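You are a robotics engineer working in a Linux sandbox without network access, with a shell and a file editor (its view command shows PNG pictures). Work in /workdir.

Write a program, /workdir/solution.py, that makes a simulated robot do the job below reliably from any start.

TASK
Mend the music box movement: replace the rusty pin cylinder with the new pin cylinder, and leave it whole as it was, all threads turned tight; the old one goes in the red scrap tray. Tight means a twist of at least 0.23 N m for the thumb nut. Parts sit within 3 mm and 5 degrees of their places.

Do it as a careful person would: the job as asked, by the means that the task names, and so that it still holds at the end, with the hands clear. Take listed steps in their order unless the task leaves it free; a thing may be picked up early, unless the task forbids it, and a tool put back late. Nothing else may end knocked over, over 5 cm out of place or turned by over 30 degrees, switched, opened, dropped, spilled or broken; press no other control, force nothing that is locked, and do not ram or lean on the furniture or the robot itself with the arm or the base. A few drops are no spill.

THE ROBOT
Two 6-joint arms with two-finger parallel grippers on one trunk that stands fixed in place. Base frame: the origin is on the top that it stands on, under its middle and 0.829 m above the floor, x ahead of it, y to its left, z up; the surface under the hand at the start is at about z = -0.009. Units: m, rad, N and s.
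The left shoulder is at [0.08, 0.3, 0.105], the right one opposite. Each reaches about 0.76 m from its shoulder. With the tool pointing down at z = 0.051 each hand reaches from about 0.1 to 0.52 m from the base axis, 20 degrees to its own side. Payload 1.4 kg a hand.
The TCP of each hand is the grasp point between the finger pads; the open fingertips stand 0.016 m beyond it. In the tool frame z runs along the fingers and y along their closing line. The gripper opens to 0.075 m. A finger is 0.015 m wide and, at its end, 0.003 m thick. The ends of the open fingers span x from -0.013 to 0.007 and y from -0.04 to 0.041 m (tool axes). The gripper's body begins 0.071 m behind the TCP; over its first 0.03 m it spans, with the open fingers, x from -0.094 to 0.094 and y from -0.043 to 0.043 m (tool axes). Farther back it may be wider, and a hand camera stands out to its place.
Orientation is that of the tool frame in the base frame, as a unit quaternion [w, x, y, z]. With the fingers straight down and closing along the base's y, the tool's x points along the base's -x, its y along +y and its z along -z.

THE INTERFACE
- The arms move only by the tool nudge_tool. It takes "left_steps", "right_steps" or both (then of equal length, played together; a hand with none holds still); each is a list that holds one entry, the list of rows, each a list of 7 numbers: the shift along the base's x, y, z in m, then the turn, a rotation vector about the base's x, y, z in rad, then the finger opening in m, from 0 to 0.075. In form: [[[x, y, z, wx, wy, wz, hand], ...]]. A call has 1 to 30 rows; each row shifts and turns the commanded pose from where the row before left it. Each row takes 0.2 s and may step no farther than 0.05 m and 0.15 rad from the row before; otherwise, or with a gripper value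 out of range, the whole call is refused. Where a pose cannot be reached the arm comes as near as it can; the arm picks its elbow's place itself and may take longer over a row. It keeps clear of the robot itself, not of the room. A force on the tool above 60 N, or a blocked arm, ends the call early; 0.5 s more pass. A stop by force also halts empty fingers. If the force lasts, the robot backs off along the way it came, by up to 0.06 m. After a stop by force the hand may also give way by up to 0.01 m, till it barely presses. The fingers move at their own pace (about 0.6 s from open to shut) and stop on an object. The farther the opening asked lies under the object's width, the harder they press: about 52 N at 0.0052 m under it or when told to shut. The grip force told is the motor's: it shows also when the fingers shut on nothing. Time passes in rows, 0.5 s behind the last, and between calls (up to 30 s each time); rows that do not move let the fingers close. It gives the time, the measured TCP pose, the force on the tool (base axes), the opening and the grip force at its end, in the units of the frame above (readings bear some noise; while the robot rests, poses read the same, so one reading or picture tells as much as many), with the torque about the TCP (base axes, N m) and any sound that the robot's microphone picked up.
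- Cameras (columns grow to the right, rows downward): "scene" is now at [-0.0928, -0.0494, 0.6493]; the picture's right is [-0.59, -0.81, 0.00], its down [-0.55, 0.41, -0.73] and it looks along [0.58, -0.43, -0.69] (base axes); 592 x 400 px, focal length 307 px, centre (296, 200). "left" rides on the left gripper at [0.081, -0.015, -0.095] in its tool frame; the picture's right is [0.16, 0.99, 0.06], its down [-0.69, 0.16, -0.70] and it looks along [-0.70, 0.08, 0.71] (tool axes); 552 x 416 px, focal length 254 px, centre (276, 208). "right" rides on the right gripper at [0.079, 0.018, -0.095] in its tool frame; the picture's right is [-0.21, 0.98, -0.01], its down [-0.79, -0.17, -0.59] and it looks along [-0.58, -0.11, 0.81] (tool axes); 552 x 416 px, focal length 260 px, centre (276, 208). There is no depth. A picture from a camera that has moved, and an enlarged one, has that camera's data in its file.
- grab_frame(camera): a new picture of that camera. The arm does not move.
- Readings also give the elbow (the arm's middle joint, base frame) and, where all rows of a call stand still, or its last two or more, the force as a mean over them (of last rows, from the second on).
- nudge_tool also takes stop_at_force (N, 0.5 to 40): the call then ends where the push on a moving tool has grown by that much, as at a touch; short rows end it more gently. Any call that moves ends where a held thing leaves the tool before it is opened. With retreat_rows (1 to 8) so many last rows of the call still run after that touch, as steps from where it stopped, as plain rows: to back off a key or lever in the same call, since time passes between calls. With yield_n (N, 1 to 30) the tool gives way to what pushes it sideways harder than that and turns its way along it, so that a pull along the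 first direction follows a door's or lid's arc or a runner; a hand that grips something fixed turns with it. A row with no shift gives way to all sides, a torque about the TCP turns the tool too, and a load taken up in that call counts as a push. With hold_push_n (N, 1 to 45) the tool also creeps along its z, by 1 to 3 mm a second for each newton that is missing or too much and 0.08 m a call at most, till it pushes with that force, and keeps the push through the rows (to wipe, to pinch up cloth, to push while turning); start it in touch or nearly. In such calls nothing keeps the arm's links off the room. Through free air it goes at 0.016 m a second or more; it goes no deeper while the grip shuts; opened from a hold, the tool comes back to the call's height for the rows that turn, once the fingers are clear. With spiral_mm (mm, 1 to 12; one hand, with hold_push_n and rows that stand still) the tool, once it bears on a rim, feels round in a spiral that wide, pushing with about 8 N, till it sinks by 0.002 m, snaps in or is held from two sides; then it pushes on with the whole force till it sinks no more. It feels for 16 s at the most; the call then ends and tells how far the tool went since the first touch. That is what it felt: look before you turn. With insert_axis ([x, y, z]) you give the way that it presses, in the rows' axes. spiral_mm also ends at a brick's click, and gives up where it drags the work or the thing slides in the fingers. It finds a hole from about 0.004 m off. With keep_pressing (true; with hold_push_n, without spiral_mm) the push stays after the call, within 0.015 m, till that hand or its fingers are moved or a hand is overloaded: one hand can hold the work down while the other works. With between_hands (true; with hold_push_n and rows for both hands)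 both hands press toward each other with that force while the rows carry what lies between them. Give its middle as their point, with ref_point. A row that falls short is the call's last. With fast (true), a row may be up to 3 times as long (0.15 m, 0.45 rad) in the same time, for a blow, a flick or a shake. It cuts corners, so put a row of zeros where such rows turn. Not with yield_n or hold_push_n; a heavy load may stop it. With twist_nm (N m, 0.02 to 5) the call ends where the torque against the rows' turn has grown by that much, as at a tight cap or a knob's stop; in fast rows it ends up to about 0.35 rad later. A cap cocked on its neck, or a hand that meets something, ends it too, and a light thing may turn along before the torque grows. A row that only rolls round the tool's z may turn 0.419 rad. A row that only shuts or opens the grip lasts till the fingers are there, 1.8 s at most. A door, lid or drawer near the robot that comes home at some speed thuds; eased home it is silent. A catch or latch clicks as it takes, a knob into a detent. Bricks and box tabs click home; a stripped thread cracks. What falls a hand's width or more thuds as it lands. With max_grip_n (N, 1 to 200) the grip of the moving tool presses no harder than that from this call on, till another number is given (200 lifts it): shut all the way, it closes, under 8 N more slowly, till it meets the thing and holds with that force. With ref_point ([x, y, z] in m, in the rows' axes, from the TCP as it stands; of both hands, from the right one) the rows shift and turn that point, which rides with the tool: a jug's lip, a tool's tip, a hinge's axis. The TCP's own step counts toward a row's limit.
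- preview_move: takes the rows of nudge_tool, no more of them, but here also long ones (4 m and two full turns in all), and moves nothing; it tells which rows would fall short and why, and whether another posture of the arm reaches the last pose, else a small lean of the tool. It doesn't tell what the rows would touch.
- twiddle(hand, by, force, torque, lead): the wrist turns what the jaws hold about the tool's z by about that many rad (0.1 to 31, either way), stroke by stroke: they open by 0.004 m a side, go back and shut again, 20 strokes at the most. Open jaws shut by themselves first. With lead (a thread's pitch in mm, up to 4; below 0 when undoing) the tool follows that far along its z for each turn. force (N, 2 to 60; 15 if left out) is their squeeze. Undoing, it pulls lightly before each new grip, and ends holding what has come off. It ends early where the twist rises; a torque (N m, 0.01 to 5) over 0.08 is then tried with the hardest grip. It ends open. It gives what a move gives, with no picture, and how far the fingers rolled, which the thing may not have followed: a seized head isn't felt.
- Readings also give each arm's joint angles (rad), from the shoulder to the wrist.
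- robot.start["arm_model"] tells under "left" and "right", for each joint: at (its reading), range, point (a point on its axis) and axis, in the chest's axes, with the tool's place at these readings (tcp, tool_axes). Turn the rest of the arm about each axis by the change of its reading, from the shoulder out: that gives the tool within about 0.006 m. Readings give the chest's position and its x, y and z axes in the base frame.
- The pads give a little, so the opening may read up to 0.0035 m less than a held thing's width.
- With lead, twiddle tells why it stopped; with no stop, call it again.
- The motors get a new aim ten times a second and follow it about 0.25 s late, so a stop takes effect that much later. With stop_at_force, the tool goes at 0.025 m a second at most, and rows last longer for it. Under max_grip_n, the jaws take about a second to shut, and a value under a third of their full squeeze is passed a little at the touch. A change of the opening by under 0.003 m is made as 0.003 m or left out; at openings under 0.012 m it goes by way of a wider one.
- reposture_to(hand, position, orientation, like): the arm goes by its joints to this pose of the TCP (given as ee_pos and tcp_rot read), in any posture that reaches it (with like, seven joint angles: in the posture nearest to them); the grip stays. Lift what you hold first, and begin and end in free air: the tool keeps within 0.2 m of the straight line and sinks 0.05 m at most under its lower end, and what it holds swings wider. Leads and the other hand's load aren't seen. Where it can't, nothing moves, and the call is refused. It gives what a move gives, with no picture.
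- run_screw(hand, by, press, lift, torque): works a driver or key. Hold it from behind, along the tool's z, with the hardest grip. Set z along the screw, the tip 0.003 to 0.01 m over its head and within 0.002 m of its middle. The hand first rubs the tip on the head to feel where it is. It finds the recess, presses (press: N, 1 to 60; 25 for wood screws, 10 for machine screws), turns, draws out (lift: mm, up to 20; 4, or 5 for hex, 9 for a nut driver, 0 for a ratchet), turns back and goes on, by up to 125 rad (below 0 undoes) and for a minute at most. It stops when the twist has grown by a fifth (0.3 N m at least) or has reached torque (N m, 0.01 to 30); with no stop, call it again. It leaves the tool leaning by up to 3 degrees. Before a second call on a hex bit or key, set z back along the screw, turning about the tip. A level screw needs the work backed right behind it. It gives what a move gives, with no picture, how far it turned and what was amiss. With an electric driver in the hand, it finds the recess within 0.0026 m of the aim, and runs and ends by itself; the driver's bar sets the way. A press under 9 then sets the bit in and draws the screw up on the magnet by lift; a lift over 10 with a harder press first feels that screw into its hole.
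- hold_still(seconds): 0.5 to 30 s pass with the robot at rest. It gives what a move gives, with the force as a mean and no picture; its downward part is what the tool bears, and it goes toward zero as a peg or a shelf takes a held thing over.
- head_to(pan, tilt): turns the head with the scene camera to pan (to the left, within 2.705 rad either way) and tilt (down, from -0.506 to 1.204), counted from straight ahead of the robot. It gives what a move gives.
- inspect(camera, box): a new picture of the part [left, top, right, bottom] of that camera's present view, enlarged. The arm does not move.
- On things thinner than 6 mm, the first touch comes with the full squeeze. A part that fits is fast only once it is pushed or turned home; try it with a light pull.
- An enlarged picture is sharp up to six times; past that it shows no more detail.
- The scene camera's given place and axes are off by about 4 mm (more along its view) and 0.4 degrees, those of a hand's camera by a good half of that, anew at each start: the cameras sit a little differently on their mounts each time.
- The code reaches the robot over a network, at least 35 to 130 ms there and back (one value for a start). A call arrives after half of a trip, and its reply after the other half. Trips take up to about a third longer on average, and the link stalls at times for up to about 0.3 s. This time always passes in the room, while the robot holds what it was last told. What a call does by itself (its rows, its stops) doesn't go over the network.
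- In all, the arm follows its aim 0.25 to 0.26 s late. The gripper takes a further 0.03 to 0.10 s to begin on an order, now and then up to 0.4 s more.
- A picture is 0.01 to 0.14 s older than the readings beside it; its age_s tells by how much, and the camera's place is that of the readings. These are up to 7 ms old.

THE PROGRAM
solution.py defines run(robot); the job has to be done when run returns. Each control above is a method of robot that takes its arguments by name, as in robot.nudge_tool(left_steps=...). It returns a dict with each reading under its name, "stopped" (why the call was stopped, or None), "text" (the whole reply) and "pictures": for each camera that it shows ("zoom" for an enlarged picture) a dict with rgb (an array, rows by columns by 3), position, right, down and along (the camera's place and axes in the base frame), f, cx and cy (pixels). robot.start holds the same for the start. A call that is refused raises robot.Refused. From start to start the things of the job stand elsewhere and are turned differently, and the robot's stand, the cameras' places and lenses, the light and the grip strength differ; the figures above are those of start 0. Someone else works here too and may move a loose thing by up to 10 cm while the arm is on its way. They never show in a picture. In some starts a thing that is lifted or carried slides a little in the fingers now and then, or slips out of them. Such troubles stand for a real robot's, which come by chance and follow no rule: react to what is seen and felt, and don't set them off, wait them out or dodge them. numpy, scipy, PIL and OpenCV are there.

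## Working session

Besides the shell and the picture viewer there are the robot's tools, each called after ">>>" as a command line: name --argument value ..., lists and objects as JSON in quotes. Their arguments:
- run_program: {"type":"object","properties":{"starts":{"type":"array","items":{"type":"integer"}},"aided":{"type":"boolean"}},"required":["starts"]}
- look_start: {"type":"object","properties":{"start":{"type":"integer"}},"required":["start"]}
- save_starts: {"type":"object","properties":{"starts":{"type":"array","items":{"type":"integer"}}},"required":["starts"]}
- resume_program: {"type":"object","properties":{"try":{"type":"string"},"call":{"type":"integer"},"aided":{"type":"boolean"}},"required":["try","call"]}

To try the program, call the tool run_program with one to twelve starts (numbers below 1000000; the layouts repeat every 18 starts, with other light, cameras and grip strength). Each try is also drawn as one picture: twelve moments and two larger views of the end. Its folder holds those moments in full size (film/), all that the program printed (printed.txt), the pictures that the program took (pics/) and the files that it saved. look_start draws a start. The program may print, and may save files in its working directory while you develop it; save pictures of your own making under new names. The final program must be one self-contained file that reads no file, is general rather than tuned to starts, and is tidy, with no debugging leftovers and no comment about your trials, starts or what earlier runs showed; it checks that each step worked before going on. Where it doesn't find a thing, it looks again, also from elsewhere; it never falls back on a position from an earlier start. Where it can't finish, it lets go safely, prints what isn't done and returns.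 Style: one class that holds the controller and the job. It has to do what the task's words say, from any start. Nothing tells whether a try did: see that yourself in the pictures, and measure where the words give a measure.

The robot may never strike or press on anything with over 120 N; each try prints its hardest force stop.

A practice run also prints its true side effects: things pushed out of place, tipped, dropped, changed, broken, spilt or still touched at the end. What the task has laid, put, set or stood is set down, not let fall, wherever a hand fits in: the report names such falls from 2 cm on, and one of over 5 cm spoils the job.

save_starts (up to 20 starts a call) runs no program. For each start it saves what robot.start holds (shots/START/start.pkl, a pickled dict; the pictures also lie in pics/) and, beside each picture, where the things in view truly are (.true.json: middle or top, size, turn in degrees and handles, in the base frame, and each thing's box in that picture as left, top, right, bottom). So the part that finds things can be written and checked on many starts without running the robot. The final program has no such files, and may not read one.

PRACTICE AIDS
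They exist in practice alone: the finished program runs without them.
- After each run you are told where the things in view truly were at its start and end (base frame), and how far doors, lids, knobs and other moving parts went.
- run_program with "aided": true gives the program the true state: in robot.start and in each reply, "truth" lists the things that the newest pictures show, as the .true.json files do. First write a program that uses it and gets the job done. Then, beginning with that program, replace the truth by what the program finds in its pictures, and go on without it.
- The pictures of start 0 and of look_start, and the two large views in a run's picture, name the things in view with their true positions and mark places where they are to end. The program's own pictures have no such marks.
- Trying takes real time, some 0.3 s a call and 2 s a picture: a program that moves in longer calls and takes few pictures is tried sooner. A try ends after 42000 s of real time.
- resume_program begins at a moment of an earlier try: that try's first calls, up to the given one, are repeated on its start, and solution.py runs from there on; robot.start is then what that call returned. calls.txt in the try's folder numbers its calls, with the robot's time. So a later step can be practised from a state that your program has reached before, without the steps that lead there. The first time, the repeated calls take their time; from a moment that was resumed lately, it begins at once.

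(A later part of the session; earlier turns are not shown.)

```bash
cd /workdir && ls && ./lg 056_start122 | tail -80
```

```text
__pycache__
devlib.py
dk
dl
exp.py
exp_drop.py
exp_full.py
exp_keeper.py
final.sh
lg
lgs
mk.sh
pics
runs
shots
solution.py
solution_055.py
src
src_bak032
src_bak035
src_bak036
src_bak044
src_bak045
src_bak050
src_bak055
start0
tools
 #565 r=[0.5 -0.8 0.4] [-0.9 -0.1 -3.9] n1 op0 -> t1000 [381.8 -223.2 75] [-0.3 2.2 40.9] F [1 0 21] Mz 0.35 op 23.2 54 
 #566 r=[0.4 -0.9 0.3] [-0.9 -0.1 -3.9] n1 op0 -> t1000 [381.7 -223.4 75] [-0.2 2.1 37.1] F [1 1 22] Mz 0.31 op 23.2 53 
 #567 r=[14.3 -2.1 46.6] [0.7 -8.1 3.6] n5 op40 -> t1002 [382.3 -224.1 77.5] [-0.2 1.3 37.2] F [2 0 1] Mz -0.01 op 40.0 0 
TWISTS 26 [0.16 0.19 0.23 0.25 0.27 0.23] 0.08 
#568 movement [1.2 -1.5 -0.1] [-0.2 -0.1 -0.1] S0.75 hand [-39.9 55.7 73.2]
#569 key side [0.1 0 -0.3] [0 0 0] S0.77 hand [-2 -0.3 6.5]
 #570 r=[1.6 -0.5 0.2] [-0.1 -0.3 9.9] n12 op40 -> t1006 [382.9 -225 77.9] [-0.1 0.8 47] F [-1 0 0] Mz -0.03 op 40.0 0 
settle [-0.7 -1 -0.4] [-0.1 0.3 0] F0.9
#571 key side [-0.5 0.1 0.4] [0 0 0] S0.75 hand [-2.3 1 7]
 #572 max_g=200 r=[-11.6 3.7 -33.2] [0.7 6.1 0] n4 op0 -> t1008 [382 -223.4 75.8] [0.4 1.2 47.1] F [2 0 14] Mz -0.01 op 23.6 54 
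 #573 r=[0.3 -0.5 0.3] [-0.6 -0.1 -4] n1 op0 -> t1009 [381.9 -223.4 75.6] [0 1.4 45.8] F [1 -1 15] Mz 0.26 op 23.2 54 
 #574 r=[0.3 -0.6 0.3] [-0.6 -0.1 -4] n1 op0 -> t1009 [381.8 -223.8 75.6] [-0.3 1.6 42.3] F [-2 -1 14] Mz 0.31 op 23.2 53 
 #575 r=[0.3 -0.6 0.2] [-0.6 -0.1 -4] n1 op0 -> t1010 [381.5 -223.9 75.6] [-0.2 1.6 38.5] F [0 1 14] Mz 0.3 op 23.2 53 
 #576 r=[0.2 -0.6 0.2] [-0.6 -0.1 -4] n1 op0 -> t1011 [381.2 -224.3 75.7] [-0.3 1.5 34.6] F [0 -1 14] Mz 0.38 op 23.2 54 
 #577 r=[0.2 -0.6 0.2] [-0.6 -0.1 -4] n1 op0 -> t1012 [381.3 -224.3 75.7] [-0.4 1.8 30.9] F [-1 -1 14] Mz 0.35 op 23.2 54 
 #578 r=[0.1 -0.6 0.2] [-0.6 -0.1 -4] n1 op0 -> t1012 [381.2 -224.5 75.8] [-0.4 1.7 27.1] F [0 0 14] Mz 0.41 op 23.2 54 
 #579 r=[9.2 -0.1 31.9] [0.9 -5.4 4.1] n5 op40 -> t1014 [381.9 -224.5 77.8] [-0.4 1.3 27.1] F [0 0 -1] Mz -0.02 op 39.2 0 
TWISTS 18 [0.18 0.23 0.22 0.3 0.27 0.33] 0.08 
#580 movement [0.1 -0.5 -0.1] [-0.1 0.1 0] S0.72 hand [-30 62 73.3]
#581 key side [0.1 -0.1 -0.3] [0 0 0] S0.75 hand [-2.2 -0.1 6.8]
 #582 r=[2 0.2 0.2] [0.4 0 40.6] n14 op40 -> t1018 [384.9 -224.5 77] [0 0.7 67.7] F [-2 1 -1] Mz 0.01 op 39.2 0 
settle [0.7 -0.3 -1.3] [0.1 0 0] F2.1
#583 key side [-1.4 1.4 0.2] [0 0 0] S0.78 hand [-1.8 2.7 6.2]
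 #584 r=[-1.8 1.5 0.9] [0 0 0] n12 op40 -> t1022 [383 -222.1 76.9] [0 0.7 67.8] F [-2 -2 -1] Mz 0.01 op 39.2 0 
settle [0.2 0.8 -1.6] [0.1 0 0.2] F3.0
#585 key side [-0.1 1 -0.1] [0 0 0] S0.77 hand [-1.4 0.9 6]
 #586 max_g=200 r=[-14.4 5.7 -34.8] [1.3 6.8 0] n4 op0 -> t1024 [381.7 -222.9 75.6] [-0.1 1.3 67.6] F [-3 0 13] Mz -0.09 op 23.6 53 
 #587 r=[0.4 -0.4 0.4] [-0.6 -0.1 -4] n1 op0 -> t1025 [381.7 -223 75.5] [-0.3 1.5 66.5] F [-2 -1 13] Mz 0.23 op 23.6 54 
 #588 r=[0.4 -0.4 0.4] [-0.6 -0.1 -4] n1 op0 -> t1025 [381.6 -223.1 75.5] [-0.6 1.8 63.4] F [-3 -1 14] Mz 0.38 op 23.6 54 
 #589 r=[0.4 -0.4 0.4] [-0.6 -0.1 -4] n1 op0 -> t1026 [381.4 -223.4 75.5] [-0.5 1.4 59.3] F [-1 0 16] Mz 0.34 op 23.2 54 
 #590 r=[0.4 -0.5 0.3] [-0.6 -0.1 -4] n1 op0 -> t1027 [381.3 -224 75.5] [-0.6 1.4 55.3] F [1 0 16] Mz 0.36 op 23.2 54 
 #591 r=[0.3 -0.5 0.3] [-0.6 -0.1 -4] n1 op0 -> t1028 [381.1 -224.2 75.5] [-0.8 1.6 51.7] F [0 -1 15] Mz 0.37 op 23.2 54 
 #592 r=[0.3 -0.5 0.3] [-0.6 -0.1 -4] n1 op0 -> t1029 [380.9 -224.2 75.5] [-0.9 1.8 47.9] F [0 -2 15] Mz 0.44 op 23.2 54 
 #593 r=[11.2 -3.2 32.9] [0 -6 4.2] n5 op40 -> t1030 [382.6 -223.6 79.5] [-0.9 0.7 48.2] F [4 0 1] Mz 0.02 op 39.2 0 
TWISTS 18 [0.15 0.3 0.26 0.28 0.29 0.36] 0.08 
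#594 movement [1.1 -0.7 0] [0.2 0 0.1] S0.77 hand [-50.1 49.7 74.5]
#595 key side [-0.1 0.1 0.1] [0 0 0] S0.74 hand [-2.1 0.7 8.5]
 #596 r=[1.4 -0.3 0.7] [0.3 0 9.4] n12 op40 -> t1034 [382.8 -222.4 77.5] [-0.1 0.6 57.5] F [0 0 0] Mz 0.01 op 39.2 0 
settle [-0.5 0.5 -0.9] [-0.1 0 0.1] F0.6
#597 key side [-0.3 -0.6 0.3] [0 0 0] S0.78 hand [-0.5 -0.4 6.6]
 #598 max_g=200 r=[-13 4.6 -33.9] [1 6.4 0] n4 op0 -> t1036 [382.6 -221.1 75.4] [0.2 1.1 57.5] F [-5 0 13] Mz -0.04 op 23.6 54 
 #599 r=[0.4 -0.5 0.3] [-0.6 -0.1 -4] n1 op0 -> t1037 [382.6 -221.3 75.4] [0.1 1.3 56.5] F [0 -2 14] Mz 0.37 op 23.6 53 
 #600 r=[0.4 -0.5 0.3] [-0.6 -0.1 -4] n1 op0 -> t1037 [382.5 -221.7 75.5] [-0.2 1.3 53.2] F [0 -1 15] Mz 0.41 op 23.6 53 
 #601 r=[0.3 -0.5 0.3] [-0.6 -0.1 -4] n1 op0 -> t1038 [382.4 -222.6 75.4] [-0.4 1.6 49] F [-1 -1 13] Mz 0.4 op 23.6 53 
 #602 r=[0.3 -0.5 0.3] [-0.6 -0.1 -4] n1 op0 -> t1039 [381.6 -223.2 75.6] [-0.4 1.5 44.8] F [0 -1 14] Mz 0.28 op 23.2 54 
 #603 r=[0.3 -0.6 0.3] [-0.6 -0.1 -4] n1 op0 -> t1040 [381.2 -223.6 75.6] [-0.4 1.7 41.4] F [-1 -1 14] Mz 0.41 op 23.2 53 
 #604 r=[0.2 -0.6 0.2] [-0.6 -0.1 -4] n1 op0 -> t1041 [381 -223.9 75.4] [-0.5 1.5 37.7] F [-1 -1 14] Mz 0.48 op 23.2 54 
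 #605 r=[10.1 -1.6 32.3] [0.5 -5.6 4.3] n5 op40 -> t1042 [383.1 -223.8 77.7] [-0.6 0.6 37.7] F [2 0 2] Mz 0.0 op 39.2 0 
TWISTS 18 [0.29 0.33 0.32 0.2 0.33 0.4] 0.08 
#606 movement [0.3 0.1 0] [-0.1 0 -0.2] S0.76 hand [-39.3 57.3 73.1]
TRUE new p [378 -158 52] y-89 t0; beari [388 -159 67] y-89 t0; thumb [376 -93 68] y81 t0; thumb [379 -224 68] y-70 t0; rusty [292 -379 25] y94 t5;
===== 8 check_on rusty cylinder after call 606
 #607 r=[-87.7 -160.5 38.1] [-0.3 -0.3 -54.1] n10 op70 -> t1045 [295.2 -385.1 118.8] [-0.2 0.8 -15.8] F [4 -1 1] Mz 0.05 op 70.0 0 
#608 tray 7 [array([295.7 -382.2 2.9 75.5 145.8])]
#609 rusty cy [-0.1 -0.9 -0.7] [0.3 0.2 -0.4] S0.75 hand [1.8 5 99.1]
TRUE new p [378 -158 52] y-89 t0; beari [388 -159 67] y-89 t0; thumb [376 -93 68] y81 t0; thumb [379 -224 68] y-70 t0; rusty [292 -379 25] y94 t5;
===== 9 look_over movement after call 609
 #610 r=[67.8 227.1 0] [0.2 0.3 45] n10 op70 -> t1049 [362.3 -155.2 117.4] [0 -0.1 28.1] F [-5 -2 -2] Mz -0.08 op 70.0 0 
#611 movement [-0.2 -1.7 -0.8] [0.2 0.1 0.1] S0.77 hand [-15.3 -10.2 114.5]
new cyli [0.3 0.8 -1] [0.2 0 -0.3] S0.82 hand [-16 -10.2 69.1]
SITS [0 -0.4 -0.2] [0.8 0 0.6]
keeper [-0.4 -1.1 0.4] [0.4 -0.1 -0.3] S0.78 hand [-16 -11.4 64.8]
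SITS [-0.5 0.7 -0.2] [0.3 0.2 0.5]
key side [0.1 0 -0.1] [0.1 0.2 0] S0.72 hand [11.5 -72.2 47.4]
SITS [-0.2 0.2 0.3] [0 -0.2 0]
far side [-0.1 0 -0.1] [0 -0.3 0] S0.84 hand [-43.8 50.6 46.2]
SITS [0.1 0 -0.7] [0 0.2 0]
TROUBLE Traceback (most recent call last):
 File "solution.py" line 1647 in carry_out
 return step(name)
 File "solution.py" line 1637 in look_over
 self.need(twist > TIGHT f"the {nut} took a twist of only {twist:.2f} N m and may not be tight")
 ~~~~~~~~~^^^^^^^^^^^^^^^^^^^^^^^^^^^^^^^^^^^^^^^^^^^^^^^^^^^^^^^^^^^^^^^^^^^^^^^^^^^^^^^^^^^^^^^
 File "solution.py" line 771 in need
 raise RuntimeError(trouble)
RuntimeError: the far side nut took a twist of only 0.05 N m and may not be tight

 #612 r=[0.4 1 1.5] [0.1 -0.6 -0.6] n2 op70 -> t1051 [363 -154.7 118.1] [0 -0.1 28] F [-2 -2 -2] Mz 0.03 op 70.0 0 
 #613 r=[-46.2 -142.7 25.6] [0.5 2 -25.4] n8 op70 -> t1053 [320.6 -297.2 144.6] [0.2 1.5 2.7] F [4 1 2] Mz -0.05 op 70.0 0 
TRUE music [372 -159 40] y-89 t0; new p [378 -158 52] y-89 t0; beari [388 -159 67] y-89 t0; thumb [376 -93 68] y81 t0; thumb [379 -224 68] y-70 t0; rusty [292 -379 25] y94 t5; repai [334 -258 18] y-86 t0;
```

```bash
cd /workdir && cat src/d_job.py
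```

```text
    def over(self, name, points):
        """Whether all these points lie over the board, the tray or the movement."""
        base, local = self.shape(name)[0]["corners"], carry(inverse(self.frame(name)), points)
        return np.all(((base.min(0) < local) & (local < base.max(0)))[..., :2])

    def behind(self, point):
        """Whether a place is among the things behind the board."""
        return carry(inverse(self.frame("board")), point)[0] > AROUND[0]["corners"][:, 0].min()

    def ground(self, point):
        """The height of the tray's floor, the mat or the table at this place."""
        return self.mat + (0.003 if self.over("tray", point) else 0 if self.over("board", point) else -0.0075)

    def likely_places(self, name, view):
        """Where the view shows something like this part lying on the mat, in the tray or beside the board."""
        beside = lattice(0.14, 0.24, 0.01)
        beside = beside[np.any(np.abs(beside) > (0.11, 0.2, 1), 1)]
        mat, beside = (carry(self.frame("board"), points) for points in (lattice(0.08, 0.17), beside))
        grounds = [mat[clearance(mat[:, None], [(self.tray, self.frame("tray"))]) > 0.005], beside,
                   carry(self.frame("tray"), lattice(0.03, 0.06))]
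        middle = np.r_[self.frame("hand")[:2, 3], self.mat + self.stance(name)[2, 3]]
        yaws = [0] if name in NUTS else np.arange(48) * np.pi / 24
        known = self.screens(name) + [(self.shape("board")[2:], self.frame("board"))]
        places = standing_out(view, self.shape(name), middle, yaws, known, grounds)
        heights = [middle[2] + self.ground(place[:3, 3]) - self.mat for place in places]
        return [pose(on_level(view, project(view, place[:3, 3]), z), place) for place, z in zip(places, heights)]

    def own_colour(self, name, view):
        """Whether a cylinder shows its own colour and not the other's: brass is yellower and shinier than rust."""
        if name not in CYLINDERS:
            return True
        barrel = carry(self.frame(name), lattice(0.008, 0.024, 0.004))
        barrel = barrel[shown(view, barrel, self.screens(name))]
        if not len(barrel):
            return False
        red, leaf, blue = np.float32(pick(view["rgb"], project(view, barrel))).T
        hue, shine = np.median((leaf - blue) / np.maximum(red - blue, 5)), np.percentile(leaf - blue, 90)
        return (hue * shine > 28) == (name == "new cylinder")

    def look_for(self, name, *where):
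        """A new picture in which the edges of all other things are discounted."""
        view = self.look(*where)
        discount(view, self.bodies(name), self.screens(name))
        return view

    def sighting(self, name, view):
        """A part's pose as noted, and how surely the view shows it there. It has to rest on something."""
        shape, frame = self.shape(name), self.frame(name)
        points = carry(frame, skin(shape))
        gap = min(points[:, 2].min() - self.ground(frame[:3, 3]), clearance(points, self.bodies(name)))
        possible = abs(gap) < 0.012 and not self.behind(frame[:3, 3])
        return frame, own_support(view, shape, frame, self.screens(name)) * possible * self.own_colour(name, view)

    def confirm(self, name, sightings):
        """Takes a close look at the best of these sightings."""
        for frame, support in sorted(sightings, key=second, reverse=True)[:2]:
            self.note(name, frame)
            self.log('sighting', frame[:3, 3] * 1000, 'tilt %d %.2f' % (np.degrees(np.arccos(frame[2, 2])), support))  # DEV
            if support > SEEN - 0.1:
                self.hover(frame)
                if self.sighting(name, self.tell_ends(name))[1] > SEEN:
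                    return True
        return False

    def lying_level(self, name, view, places):
        """Sightings of a part that lies level at any of these places, or in the cradle."""
        if name in CYLINDERS:
            places = [place @ flat(0, end) for end in (0, np.pi)
                      for place in (*places, self.frame("board") @ pose(CRADLE * self.scale))]
        for place in places:
            self.note(name, place)
            if self.measure(name, view, shift=0.004, lean=0.03, yaw=0.1):
                yield self.sighting(name, view)

    def lying_anyhow(self, name, place):
        """Sightings of a part near a place, however it has fallen there, and also on top of the movement."""
        shape, reach = self.shape(name), 0.045
        heights = [self.ground(place)]
        if clearance(np.array([[*place[:2], self.mat]]), [(self.shape("movement"), self.frame("movement"))]) < reach:
            heights += [self.mat + 0.021, self.mat + 0.042]
        spots = [(*place[:2], height) for height in heights]
        self.hover(pose(place))
        view, others = self.look_for(name, spots, reach + 0.01 + 0.6 * PARTS[name].end), self.screens(name)
        for spin in TUMBLES[name]:
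            stance, count = self.stance(name, (*spin, 0)), 1 + 15 * np.sin(spin[1]) if name in NUTS else 90
            guesses = [flat(spot, yaw) @ stance for spot in spots for yaw in np.arange(0, 6.28, 6.29 / round(count))]
            for start in search(view, shape, guesses, reach, others[-1:], 8):
                self.note(name, fit([view], shape, start, np.repeat([0.006, 0.15], 3), others, (8, 5, 5, 3, 2))[0])
                yield self.sighting(name, view)

    def find(self, name):
        """Looks for a part that is not where it was: at its seat, in the cradle, and wherever it may lie."""
        self.arm.opening, last = 0.07, self.frame(name)
        with suppress(RuntimeError):
            view = self.overlook()
            self.note(name, self.seat(name, PARTS[name].loose / 2), "movement")
            if self.own_colour(name, view) and self.measure(name, lean=0.03) > SEEN + 0.05:
                return
        self.note(name, last, "room")
        tried, on_top = [], carry(self.frame("movement") @ pose((-0.01, 0, 0)), lattice(0.025, 0.05, 0.05))
        for _ in self.lookouts(name):
            view = self.look_for(name)
            self.spot_tray(view)
            places = self.likely_places(name, view)
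            if self.confirm(name, self.lying_level(name, view, places)):
                return
            places = [*(frame[:3, 3] for frame in (last, *places)), *on_top]
            for place in sorted(places, key=lambda place: length(place[:2] - last[:2, 3])):
                if all(length(place[:2] - other[:2]) > 0.025 for other in tried) and not self.behind(place):
                    tried.append(place)
                    if self.confirm(name, self.lying_anyhow(name, place)):
                        return
        raise RuntimeError(f"the {name} is not in sight")

    def see(self, name, view=None, **leeway):
        if not self.measure(name, view, **leeway):
            raise LookupError(f"the {name} is not where it was")

    def tell_ends(self, name):
        """Makes sure which way round a part lies: a cylinder's gear, a nut's collar, the keeper's knob."""
        shape, frame = self.shape(name), self.frame(name)
        view, others = self.look_for(name, corners(shape, frame)), self.screens(name)
        middle = shape[0]["corners"].mean(0)
        guesses = [frame @ pose(middle, turn(spin)) @ pose(-middle) for spin in ((0, 0, 0), *FLIPS[name])]
        fits = [best_fit(view, shape, [guess, *search(view, shape, [guess], 0.01, others, 3, False)],
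                         np.repeat([0.004, 0.08], 3), others) for guess in guesses]
        least = 0.55 if name == "keeper" else 0  # the knob's edges have to show clearly; a collar's are faint
        merits = [(support - least) * len(outline(view, shape, found, others)[0]) for found, support in fits]
        self.note(name, fits[np.argmax(merits)][0])
        f, s = self.sighting(name, view); self.log('ends', [(round(f[1], 2), len(outline(view, shape, f[0], others)[0])) for f in fits], f[:3, 3] * 1000, 'tilt %d own %.2f' % (np.degrees(np.arccos(f[2, 2])), s))  # DEV
        return view

    # ------------------------------------------------------------ planning

    def width(self, name):
        return PARTS[name].width * self.scale

    def opening(self, name):
        return self.width(name) + 0.014

    def grip(self, name, yaw, along=0.0, lean=0.0):
        """The hand's pose in a part's axes."""
        handle = pose(PARTS[name].handle * self.scale + (0, along, 0), hand_down(yaw) @ turn((0, -lean, 0)))
        return handle @ pose(PARTS[name].deep * self.scale * UP - TIPS)

    def pinches(self, frame, leans):
        """The ways to hold the overturned keeper by its raised bar, at best by the bar's two faces."""
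        for lean, side, yaw in product(leans, SIDES, SIDES):
            bar = pose(BAR * (1, side, 1) * self.scale, turn((0, lean, 0)) @ hand_down(yaw * np.pi / 2))
            if (frame @ bar)[2, 2] < -np.cos(LEAN + 0.13):
                yield abs(wrap(lean - np.pi / 2)), bar @ pose(0.005 * UP - TIPS)

    def grips(self, name, leans):
        """The ways to hold a part as it lies, each with how awkward it is, the handiest first."""
        frame, alongs = self.level(name), [0]
        if name in CYLINDERS:
            yaws, alongs = [(0, side * np.pi / 2) for side in SIDES], (0, 0.008, -0.008, 0.016)
        else:
            handy = self.bearing(frame) - yaw_of(frame) if name in NUTS else 0
            yaws = [(0.3 * abs(yaw), handy + yaw) for yaw in np.arange(-8, 8) * np.pi / 8]
            if abs(frame[2, 2]) < 0.99:
                yaws += [(0, np.arctan2(frame[2, 1], frame[2, 0]) + end) for end in (0, np.pi)]
        ways = [(cost + 10 * abs(along) + 0.8 * abs(lean), self.grip(name, yaw, along, lean))
                for cost, yaw in yaws for along in alongs for lean in leans]
        ways = [(cost + 2 * abs(askew), grip) for cost, grip in ways for _, askew, upright, _ in [(frame @ grip)[2]]
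                if abs(askew) < 0.4 and upright < -np.cos(LEAN)]
        if name == "keeper" and frame[2, 2] < -0.5:
            ways = self.pinches(frame, leans)
        return sorted(ways, key=lambda way: way[0])

    def best_arm(self, plan, name):
        """Goes on with the arm for which a plan has the most merit, and gives that arm's plan."""
        present, merits = self.arm, {}
        for side, self.arm in self.arms.items():
            merits[side] = plan(name)[0] * (1.5 if self.arm is present else 1)
        self.arm = present
        self.log('merits', name, merits)  # DEV
        if max(merits.values()) <= 0:
            return None
        self.use(max(merits, key=merits.get))
        return plan(name)[1]

    def plan_sweep(self, name):
        """The widest run of headings through which the hand can turn a nut on its stud: its width and its ends."""
        top = self.seat(name, PARTS[name].way_in[0] - 0.003) @ self.grip(name, 0)
        runs = groupby(self.bearing(top) + np.linspace(-1.95, 1.95, 27),
                       lambda yaw: self.reaches(pose(top[:3, 3], hand_down(yaw))))
        widest = max((list(run) for reached, run in runs if reached), key=len, default=[0])
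        return widest[-1] - widest[0], (widest[0], widest[-1])

    def plan_grip(self, name, targets=(), leans=np.arange(-18, 18) * np.pi / 18):
        """The grip with room for the hand from which it can bring a part to one of the targets: its merit, and it."""
        frame, bodies, best = self.level(name), self.obstacles(name), (0, None)
        plate = [(self.shape(name)[:1] + self.shape(name)[2:], frame)] if name == "keeper" else []
        hand = skin(fingers(self.opening(name)) + fingers(self.width(name), True) + CAMERA)
        for cost, grip in self.grips(name, leans):
            if 1.5 * np.exp(-cost) <= best[0]:
                break
            goal = frame @ grip
            gap = min(clearance(carry(goal, hand), bodies), clearance(carry(goal, hand), plate) + 0.002)
            roll = max(abs(self.roll(goal)), min((abs(self.roll(t @ grip)) for t in targets), default=0))
            cost += max(roll - 1.6, 0) + sum(length(between(goal, other) * np.repeat([30, 1], 3)) < 0.6
                                             for other in self.blocked)
            merit = (min(gap / 0.005, 1) + 0.5) * np.exp(-cost)
            if merit > best[0] and self.reaches(shifted(goal, PARTS[name].way_in[0] * UP)) and (
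                    not targets or any(self.reaches(target @ grip) for target in targets)):
                best = merit, grip
        return best

    def plan_fitting(self, name):
        """Like plan_grip, for a part that is to go to its seat or into the tray."""
        if name in NUTS:
            merit, grip = self.plan_grip(name, leans=[0])
            return merit * self.plan_sweep(name)[0], grip if merit > 0.5 else None
        targets = self.in_tray(name) if name == "rusty cylinder" else [self.seat(name, PARTS[name].way_in[0])]
        return self.plan_grip(name, targets, [0, 0.2])

    def in_tray(self, name):
        return [self.frame("tray") @ flat(0.003 * UP, end) @ self.stance(name) for end in (0, np.pi)]

    def clutter(self, view):
        """Points of the mat that the view shows covered by something unknown."""
        mat = carry(self.frame("board"), lattice(0.08, 0.17) * self.scale)
        pixels = project(view, mat)
        covered = within(view, pixels) & (pick(cv2.blur(np.float32(green(view["rgb"])), (17, 17)), pixels) < 0.03)
        known = self.screens("board") + self.obstacles()
        return mat[covered & ~hidden(mat, view["camera"][:3, 3], known) & (clearance(mat[:, None], known) > 0.006)]

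    def righted(self, name, grip):
        """The most upright stance in which the hand can put a part down. The keeper then tips over from its ends."""
        pivot = np.array([0, 1, 0]) if name == "keeper" else grip[:3, 1]
        lean = np.arctan2(np.cross(grip[:3, 2], pivot)[2], -grip[2, 2])
        most = 0.5 if name == "keeper" and abs(lean) > LEAN else LEAN
        return self.stance(name, (lean - np.clip(lean, -most, most)) * pivot)

    def parking(self, name, grip, clutter):
        """The nearest place on the board's front with room for a part and the hand."""
        board, bodies, stance = self.frame("board"), self.obstacles(name, *self.held()), self.righted(name, grip)
        if name in NUTS and self.holder("keeper") == "movement":
            bodies.append((self.shape("keeper"), self.parking("keeper", self.grip("keeper", 0), clutter)))
        rim = corners(self.shape("board"), np.eye(4)).max(0)[:2] + 0.014 * (name == "keeper")
        outlines = (skin(placed(self.shape(name), stance) + placed(self.shape(name), self.stance(name)), 0.01),
                    carry(stance @ grip, skin(fingers(self.opening(name)) + CAMERA, 0.015)))
        handy = np.array([yaw_of(self.frame("movement")), yaw_of(board)])
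        if name in CYLINDERS:
            handy = self.bearing(board) + np.array([0, np.pi])
        anyhow = np.r_[handy[0] + np.array([0, np.pi]), yaw_of(board) + np.arange(8) * np.pi / 4]
        for yaws, least in ((handy, 0.002), (anyhow, -0.01)):
< truncated lines 250-355 >
....misfit(name, self.seat(name) @ offset)
            self.log('LINE', miss[:3] * 1000, np.degrees(miss[3:]))  # DEV
            if length(miss * [1, 1, 0.2, 0.01, 0.01, 0.05]) < 0.85 * MM:
                return
            self.settle(self.hand_for(name, self.seat(name) @ offset))

    def sinks(self, name):
        """Lowers a part into its seat, and looks whether all of it went in."""
        way_in = PARTS[name].way_in
        for upper, lower in zip(way_in, way_in[1:]):
            self.glide(lower - upper)
            self.sight()
            self.see_held(name)
            ends = carry(inverse(self.seat(name)) @ self.frame(name), np.outer(SIDES, (0, PARTS[name].end, 0)))
            self.log('SINK', ends[0] * 1000, ends[1] * 1000)  # DEV
            highest = max(lower + 5 * MM, 3 * MM, 1.6 * PARTS[name].loose)
            if ends[:, 2].max() > highest or length(ends[:, :2].mean(0)) > 3 * MM:
                return False
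        return True

    def insert(self, name, yaw=0.0):
        """Puts the held part into its seat. Where it strikes the rim, the next try allows for how the hand drifted."""
        over, drift = PARTS[name].way_in[0], np.zeros(2)
        self.travel(self.hand_for(name, self.seat(name) @ flat((0, 0, over + 0.012), yaw)))
        for spot in 0.9 * MM * np.array([(0, 0), (0, 0), (-1, 0), (0, -1), (0, 1), (1, 0), (0, 0)]):
            self.line_up(name, flat((*spot - drift, over), yaw))
            if self.sinks(name):
                return
            drift = np.clip(drift + 0.6 * ((inverse(self.seat(name)) @ self.frame(name))[:2, 3] - spot), -0.002, 0.002)
            self.glide(self.ease()[2] + over - self.height(name))
        raise LookupError(f"the {name} does not go into its seat")

    def sits(self, name, view=None):
        """Looks whether a part is in its seat."""
        if not self.measure(name, view or self.sight(), lean=0.03):
            return False
        shift, lean = np.split(self.misfit(name, self.seat(name)), 2)
        self.log('SITS', shift * 1000, np.degrees(lean))  # DEV
        return length(shift) < 2.5 * MM and length(lean) < 0.07

    # ------------------------------------------------------------ the threads

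    def rolls(self, angle, step=0.41):
        """Rows that turn the hand about the upright through its fingertips."""
        aim = self.frame("aim") @ pose(TIPS)
        aims = [self.as_read(shifted(aim, 0, spin * UP) @ pose(-TIPS))
                for spin in np.linspace(0, angle, 1 + int(np.ceil(abs(angle) / step)))]
        return [between(a, b) for a, b in zip(aims, aims[1:])]

    def sweep(self, name):
        """Goes on with the arm that turns a nut on its stud best, and gives the headings between which it does."""
        return self.need(self.best_arm(self.plan_sweep, name), f"no hand can turn the {name}")

    def nut_grip(self, name, heading):
        return self.grip(name, heading - yaw_of(self.frame(name)))

    def stroke(self, name, start, end, slow=False, **options):
        """Turns a nut from one heading of the hand to another, pressing the movement onto the mat, and comes back open.

        Gives the twist at the end, or None if it was stopped.
        """
        miss = rise(0.004)
        if self.arm.opening:
            miss = self.close_in(name, self.nut_grip(name, start), 2 * MM)
            self.play([0, {"push": 12}], max_grip_n=40)
        origin = self.frame("aim")
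        if self.play(self.rolls(end - start, 0.145 if slow else 0.41), fast=not slow, **options):
            self.play([rise(0.002), self.opening(name)])
            return None
        twist, onward = self.reading("moment")[2], rise((end - start) * PITCH) + 0.7 * miss
        self.play([{"push": 0}, onward, self.opening(name), *self.rolls(start - end), *self.quiver(origin)], fast=True)
        return twist

    def bear_down(self, name, heading, push):
        """Grips a nut hard and presses the movement onto the mat, so that it does not turn along."""
        self.close_in(name, self.nut_grip(name, heading), 1.2 * MM)
        self.play([0, *({"push": push * third / 3} for third in (1, 2, 3))], max_grip_n=200)

    def let_up(self, name):
        """Takes the twist off a nut, then the push, and opens the fingers."""
        untwist = self.ease() * np.r_[0, 0, 0, UP]
        self.play([untwist, {"push": self.arm.push / 2}, {"push": 0}, REST, self.opening(name)], fast=True)

    def screwed_down(self, name):
        return self.height(name) < 0.45 * PARTS[name].loose

    def run_up(self, name, first, last):
        """Unscrews a nut and takes hold of it. Tells whether it ran freely all the way."""
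        self.reach(name, self.nut_grip(name, first))
        angle = np.clip(PARTS[name].loose + 2 * MM - self.height(name), MM, 7 * MM) / PITCH
        if self.screwed_down(name):
            self.bear_down(name, first, 25)
            self.play(self.rolls(0.8, 0.1))
            self.let_up(name)
            self.play(self.rolls(-0.8), fast=True)
        for _ in range(int(np.ceil(angle / (last - first)))):
            if self.stroke(name, first, last, twist_nm=0.22) is None:
                return False
        self.close_in(name, self.nut_grip(name, first))
        self.play([0, {"push": 12}], max_grip_n=40)
        if self.play(self.rolls(0.42, 0.145), twist_nm=0.18) or self.screwed_down(name):
            self.let_up(name)
            return False
        return True

    def twist_off(self, name, angle):
        """Lifts the held nut as it turns it on. Tells whether it came off its stud, else it puts it back."""
        self.play([{"push": 0}, rise(-0.003), *self.rolls(0.45 * angle), rise(0.003)], fast=True)
        self.note(name, self.frame(name), "hand")
        rolls = self.rolls(0.55 * angle, 0.25)
        self.play(np.add(rolls, rise(0.015 / len(rolls))), fast=True)
        standing = self.sight(lean=0.03)
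        self.see_held(name)
        if standing and self.height(name) > PARTS[name].loose + 0.004:
            return True
        if not self.touch_down(0.032):
            return bool(self.overlook())
        self.let_go(name, "movement")
        return False

    def undo(self, name):
        """Takes a nut off its stud. Where it catches at the thread's start, a turn the other way frees it."""
        first, last = self.sweep(name)
        for _ in range(6):
            if not self.run_up(name, first, last):
                self.stroke(name, min(first + 2, last), first, True, twist_nm=0.15)
            elif self.twist_off(name, last - first - 0.42):
                return
        raise RuntimeError(f"the {name} does not come off")

    def run_down(self, name, first, last):
        """Screws a nut down till it bears or binds. Gives the twist that turning it freely took."""
        left, twists, stops = min(self.height(name), PARTS[name].loose) / PITCH, [0.08], 0
        while left > -6 * np.pi and stops < 2:
            left -= last - first
            twist = self.stroke(name, last, first, left < 3, twist_nm=0.15)
            if twist is not None:
                twists.append(twist)
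                continue
            stops += 1
            self.settle(self.level(name) @ self.nut_grip(name, min(last, (first + last) / 2 + 0.5)))
            self.see(name, self.sight())
            if self.screwed_down(name):
                break
        return np.median(twists)

    def wrench(self, name, heading, push, idle):
        """Turns a nut on in small steps. Gives the twist that it took, and whether the fingers slid down it."""
        self.bear_down(name, heading, push)
        twists, top, slid = [0, 0], self.arm.read[2, 3], False
        while len(twists) < 8 and np.mean(twists[-2:]) < TWIST and not slid:
            self.play(self.rolls(-0.07))
            twists.append(self.reading("moment")[2] - idle)
            slid = top - self.arm.read[2, 3] > 1.7 * MM
        self.let_up(name)
        self.log('TWISTS', push, np.round(twists[2:], 2).tolist(), round(idle, 2), 'slid' * int(slid))  # DEV
        if not self.sight(lean=0.03):
            self.overlook()
            self.reach(name, self.nut_grip(name, heading))
        return np.convolve(twists, [0.5, 0.5]).max(), slid

    def tighten(self, name, heading, idle):
        """Goes on till a nut has taken the wanted twist twice, or all that the fingers can give. Gives that twist.

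        The hand presses harder where the movement turns along, and less where the fingers slip on the nut.
        """
        push, peaks, yaws = 26, [0], [yaw_of(self.frame("movement"))]
        for attempt in range(9):
            peak, slid = self.wrench(name, heading - 0.18 * (attempt % 3), push, idle)
            yaws.append(yaw_of(self.frame("movement")))
            turned = wrap(yaws[0] - yaws[-1])
            if wrap(yaws[-2] - yaws[-1]) > 0.03:
                push = min(push + 7, 33)
            elif slid or peak < min(peaks[-1] + 0.02, TWIST):
                push = max(push - 8, 10)
            peaks.append(peak)
            if min(peaks[-2:]) > TWIST or turned > 0.3 or peak > TIGHT and (attempt > 3 or turned > 0.12):
                break
        return max(peaks)

    # ------------------------------------------------------------ the steps

    def take_off(self, name):
        if name in NUTS and self.holder(name) == "movement":
            self.undo(name)
        else:
            self.pick_up(name, self.best_arm(self.plan_grip, name))
        self.park(name)

    def lay_aside(self, name):
        """Takes a part off, unless it has come to lie out of the way already."""
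        if clearance(carry(self.frame(name), skin(self.shape(name))), self.obstacles(name, *NUTS)) < 0.003:
            self.take_off(name)

    def scrapped(self, name):
        """Looks whether a cylinder lies in the tray."""
        self.arm.opening = 0.07
        self.find_tray()
        return (self.over("tray", self.frame(name)[:3, 3]) and self.measure(name, shift=0.004, lean=0.03, yaw=0.05)
                and self.over("tray", carry(self.frame(name), np.outer(SIDES, (0, 0.05 * self.scale, 0)))))

    def scrap(self, name):
        self.fetch(name)
        self.find_tray()
        places = [place for place in self.in_tray(name) if self.reaches(self.hand_for(name, place))]
        if not places:
            raise LookupError("this grip does not serve at the scrap tray")
        self.set_down(name, min(places, key=lambda place: abs(self.roll(self.hand_for(name, place)))))
        if not self.scrapped(name):
            raise LookupError(f"the {name} is not in the tray")

    def check_on(self, name):
        if not self.scrapped(name):
            self.scrap(name)

    def fetch(self, name):
        """Picks a part up in a grip that serves where it is to go. It may have to be laid down differently first."""
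        if name == "new cylinder":
            self.arm.opening = 0.07
            self.hover(self.frame(name))
            self.see(name, shift=0.004, lean=0.02, yaw=0.05)
            self.tell_ends(name)
        for _ in range(3):
            grip = self.best_arm(self.plan_fitting, name)
            if grip is not None:
                break
            self.take_off(name)
        self.pick_up(name, grip)

    def put_in(self, name):
        if self.holder(name) == "movement" and self.sits(name):
            return
        self.fetch(name)
        self.insert(name)
        self.let_go(name, "movement")
        if not self.sits(name):
            raise LookupError(f"the {name} does not sit right")

    def screw_on(self, name):
        if self.holder(name) == "movement":
            self.reach(name, self.nut_grip(name, self.sweep(name)[1]))
        else:
            self.fetch(name)
        for _ in range(3):
            first, last = self.plan_sweep(name)[1]
            if self.held():
                self.insert(name, last - yaw_of(self.frame("movement")))
                self.note(name, self.level(name), "movement")
            idle = self.run_down(name, first, last)
            if self.screwed_down(name):
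                self.twists[name] = self.tighten(name, min(last, (first + last) / 2 + 0.9), idle)
                return
            self.undo(name)
        raise RuntimeError(f"the {name} does not run down its thread")

    def look_over(self, name):
        self.arm.opening = 0.07
        view = self.overlook()
        for piece in ("new cylinder", "keeper", *NUTS):
            self.need(self.sits(piece, view), f"the {piece} does not seem to sit right in the {name}")
        for nut, twist in self.twists.items():
            self.need(twist > TIGHT, f"the {nut} took a twist of only {twist:.2f} N m and may not be tight")

    def carry_out(self, step, name):
        """Does a step. Where that goes wrong, lays its part down or finds it, and begins the step anew."""
        for attempt in range(8):
            try:
                if self.held():
                    self.park(name)
                elif attempt:
                    self.find(name)
                return step(name)
            except LookupError as trouble:
                print(f"Trying again: {trouble}.")
                self.log('TROUBLE', traceback.format_exc(limit=-3))  # DEV
        raise RuntimeError(f"every try with the {name} failed")

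    def withdraw(self):
        """Sets down what is still held and takes the hand clear."""
        with suppress(Exception):
            for name in self.held():
                self.park(name)
        with suppress(LookupError):
            for name in self.held():
                self.touch_down(0.15)
                self.let_go(name, "room")
        self.play([self.ease(), max(self.arm.opening, 0.04)], fast=True)
        self.travel(self.arm.home)

    def work(self):
        steps = [*((self.lay_aside, name) for name in (*NUTS, "keeper")), (self.scrap, "rusty cylinder"),
                 (self.put_in, "new cylinder"), (self.put_in, "keeper"),
                 *((self.screw_on, name) for name in reversed(NUTS)),
                 (self.check_on, "rusty cylinder"), (self.look_over, "movement")]
        steps = steps[self.done:self.until]  # DEV
        try:
            if not self.things:  # DEV
                self.survey()  # DEV1
            while steps:
                self.mark(*steps[0])  # DEV
                self.carry_out(*steps[0])
                del steps[0]
                self.done += 1  # DEV
            print("The rusty cylinder is in the tray, the new one and the keeper are in place, and the nuts are tight:",
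                  " and ".join(f"{twist:.2f}" for twist in self.twists.values()), "N m.")
        except Exception as trouble:
            left = ", ".join(f"{step.__name__.replace('_', ' ')} the {name}" for step, name in steps)
            print(f"Stopped because {trouble}. Not done: {left}.")
            self.log('TROUBLE', traceback.format_exc(limit=-3))  # DEV
        if self.until is None:  # DEV
            self.withdraw()  # DEV1
```

```bash
cd /workdir && sed -n 248,358p src/d_job.py
```

```text
        anyhow = np.r_[handy[0] + np.array([0, np.pi]), yaw_of(board) + np.arange(8) * np.pi / 4]
        for yaws, least in ((handy, 0.002), (anyhow, -0.01)):
            spots = np.array([flat(carry(board, (x, y, 0)), yaw) for yaw in yaws
                              for x in np.arange(-0.1, 0.01, 0.004) for y in np.arange(-0.17, 0.18, 0.01)])
            own, hand = (np.array([carry(spot, points) for spot in spots]) for points in outlines)
            gap = np.min([(rim - np.abs(carry(inverse(board), own)[..., :2])).min((1, 2)), clearance(own, bodies),
                          KDTree(clutter).query(own)[0].min(1)], 0)
            gap[gap > least] = np.minimum(gap[gap > least], clearance(hand[gap > least], bodies) + 0.003)
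            merit = np.minimum(gap, 0.014) - 0.02 * length(spots[:, :2, 3] - self.frame(name)[:2, 3])
            for index in np.argsort(-merit):
                if gap[index] > least and self.reaches(shifted(spots[index] @ stance @ grip, 0.03 * UP)):
                    self.log('parking', name, (inverse(board) @ spots[index])[:2, 3] * 1000, 'gap %.1f' % (gap[index] * 1000), len(clutter), 'lean %d yaw %d' % (np.degrees(np.arccos(-grip[2, 2] * .99999)), np.degrees(yaw_of(spots[index]))))  # DEV
                    return spots[index] @ stance
        raise RuntimeError(f"there is no room for the {name} on the board")

    # ------------------------------------------------------------ handling

    def close_in(self, name, grip, tolerance=1.5 * MM):
        """Centres the open fingers on a part, from above if they are far off. Gives what is left to correct."""
        for attempt in range(6):
            self.see(name)
            goal = self.level(name) @ grip
            shift, spin = np.split(between(self.frame("hand"), goal), 2)
            if length(shift * [1, 1, 0.7]) < tolerance + 0.4 * MM * attempt and abs(spin[2]) < 0.12:
                return np.r_[shift, 0, 0, 0]
            if length(shift) > 0.007:
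                self.go(drawn_back(self.frame("hand"), 0.025))
                self.settle(drawn_back(goal, 0.022), 0.003)
            self.settle(goal)
        self.blocked.append(goal)
        raise LookupError(f"the fingers do not get round the {name}")

    def reach(self, name, grip):
        """Brings the open fingers round a part, looking at it on the way."""
        self.arm.opening = self.opening(name)
        self.travel(drawn_back(self.level(name) @ grip, 0.03))
        if self.holder(name) == "movement":
            self.see(name, self.sight())
        else:
            self.see(name, shift=0.004, lean=0.02, yaw=0.05)
        over = drawn_back(self.level(name) @ grip, 0.022)
        if length(between(self.frame("hand"), over)[:2]) > 0.003:
            self.settle(over, 0.003)
        self.settle(self.level(name) @ grip)

    def lift(self, name):
        self.note(name, self.frame(name), "hand")
        self.glide(PARTS[name].way_in[0] - PARTS[name].loose + 0.002)

    def pick_up(self, name, grip):
        if grip is None:
            raise LookupError(f"no hand can take the {name} as it seems to lie")
        self.reach(name, grip)
        self.close_in(name, grip)
        self.play([0], max_grip_n=40)
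        if self.reading("opening") > self.width(name) + 1.2 * MM:
            self.blocked.append(self.frame("hand"))
            self.let_go(name, self.holder(name))
            raise LookupError(f"the fingers caught something besides the {name}")
        self.lift(name)
        self.see_held(name)

    def see_held(self, name):
        """Measures how a part sits in the fingers."""
        return self.measure(name, lean=0.03, yaw=0.03) or self.measure(name, shift=0.004, lean=0.15, yaw=0.15)

    def hand_for(self, name, target=pose()):
        """The hand's pose that brings the held part to the target. With a nut, the hand takes the target's heading."""
        grip = inverse(self.things[name][1])
        return target @ flat(0, -yaw_of(grip) if name in NUTS else 0) @ grip

    def let_go(self, name, holder):
        self.note(name, self.frame(name), holder)
        self.play([self.ease(), self.opening(name)], fast=True)
        self.go(shifted(self.frame("aim"), 0.03 * UP), pace=0.012)

    def touch_down(self, depth):
        """Lowers the hand by that much at most, and tells whether something came to bear it."""
        for _ in range(int(depth / 0.004)):
            if self.ease()[2] > 0.0055:
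                return True
            self.play([rise(-0.004)])
        return False

    def set_down(self, name, target):
        self.travel(self.hand_for(name, shifted(target, 0.016 * UP)))
        self.see_held(name)
        self.go(*(self.hand_for(name, shifted(target, height * UP)) for height in (0.01, -0.006)), pace=0.004)
        self.touch_down(0.02)
        self.let_go(name, "room")
        self.see(name, shift=0.003, lean=0.03, yaw=0.05)

    def park(self, name):
        self.travel(self.above(self.hand_for(name, self.parking(name, self.hand_for(name), np.empty((0, 3))))))
        self.see_held(name)
        view = self.look()
        self.measure("board", view, shift=0.004)
        self.spot_tray(view)
        self.set_down(name, self.parking(name, self.hand_for(name), self.clutter(view)))

    def line_up(self, name, offset):
        """Holds a part at this offset from its seat."""
        for _ in range(5):
            if not self.sight():
                self.overlook()
                self.travel(self.hand_for(name, self.seat(name) @ offset))
            self.see_held(name)
            miss = self.misfit(name, self.seat(name) @ offset)
            self.log('LINE', miss[:3] * 1000, np.degrees(miss[3:]))  # DEV
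            if length(miss * [1, 1, 0.2, 0.01, 0.01, 0.05]) < 0.85 * MM:
                return
```

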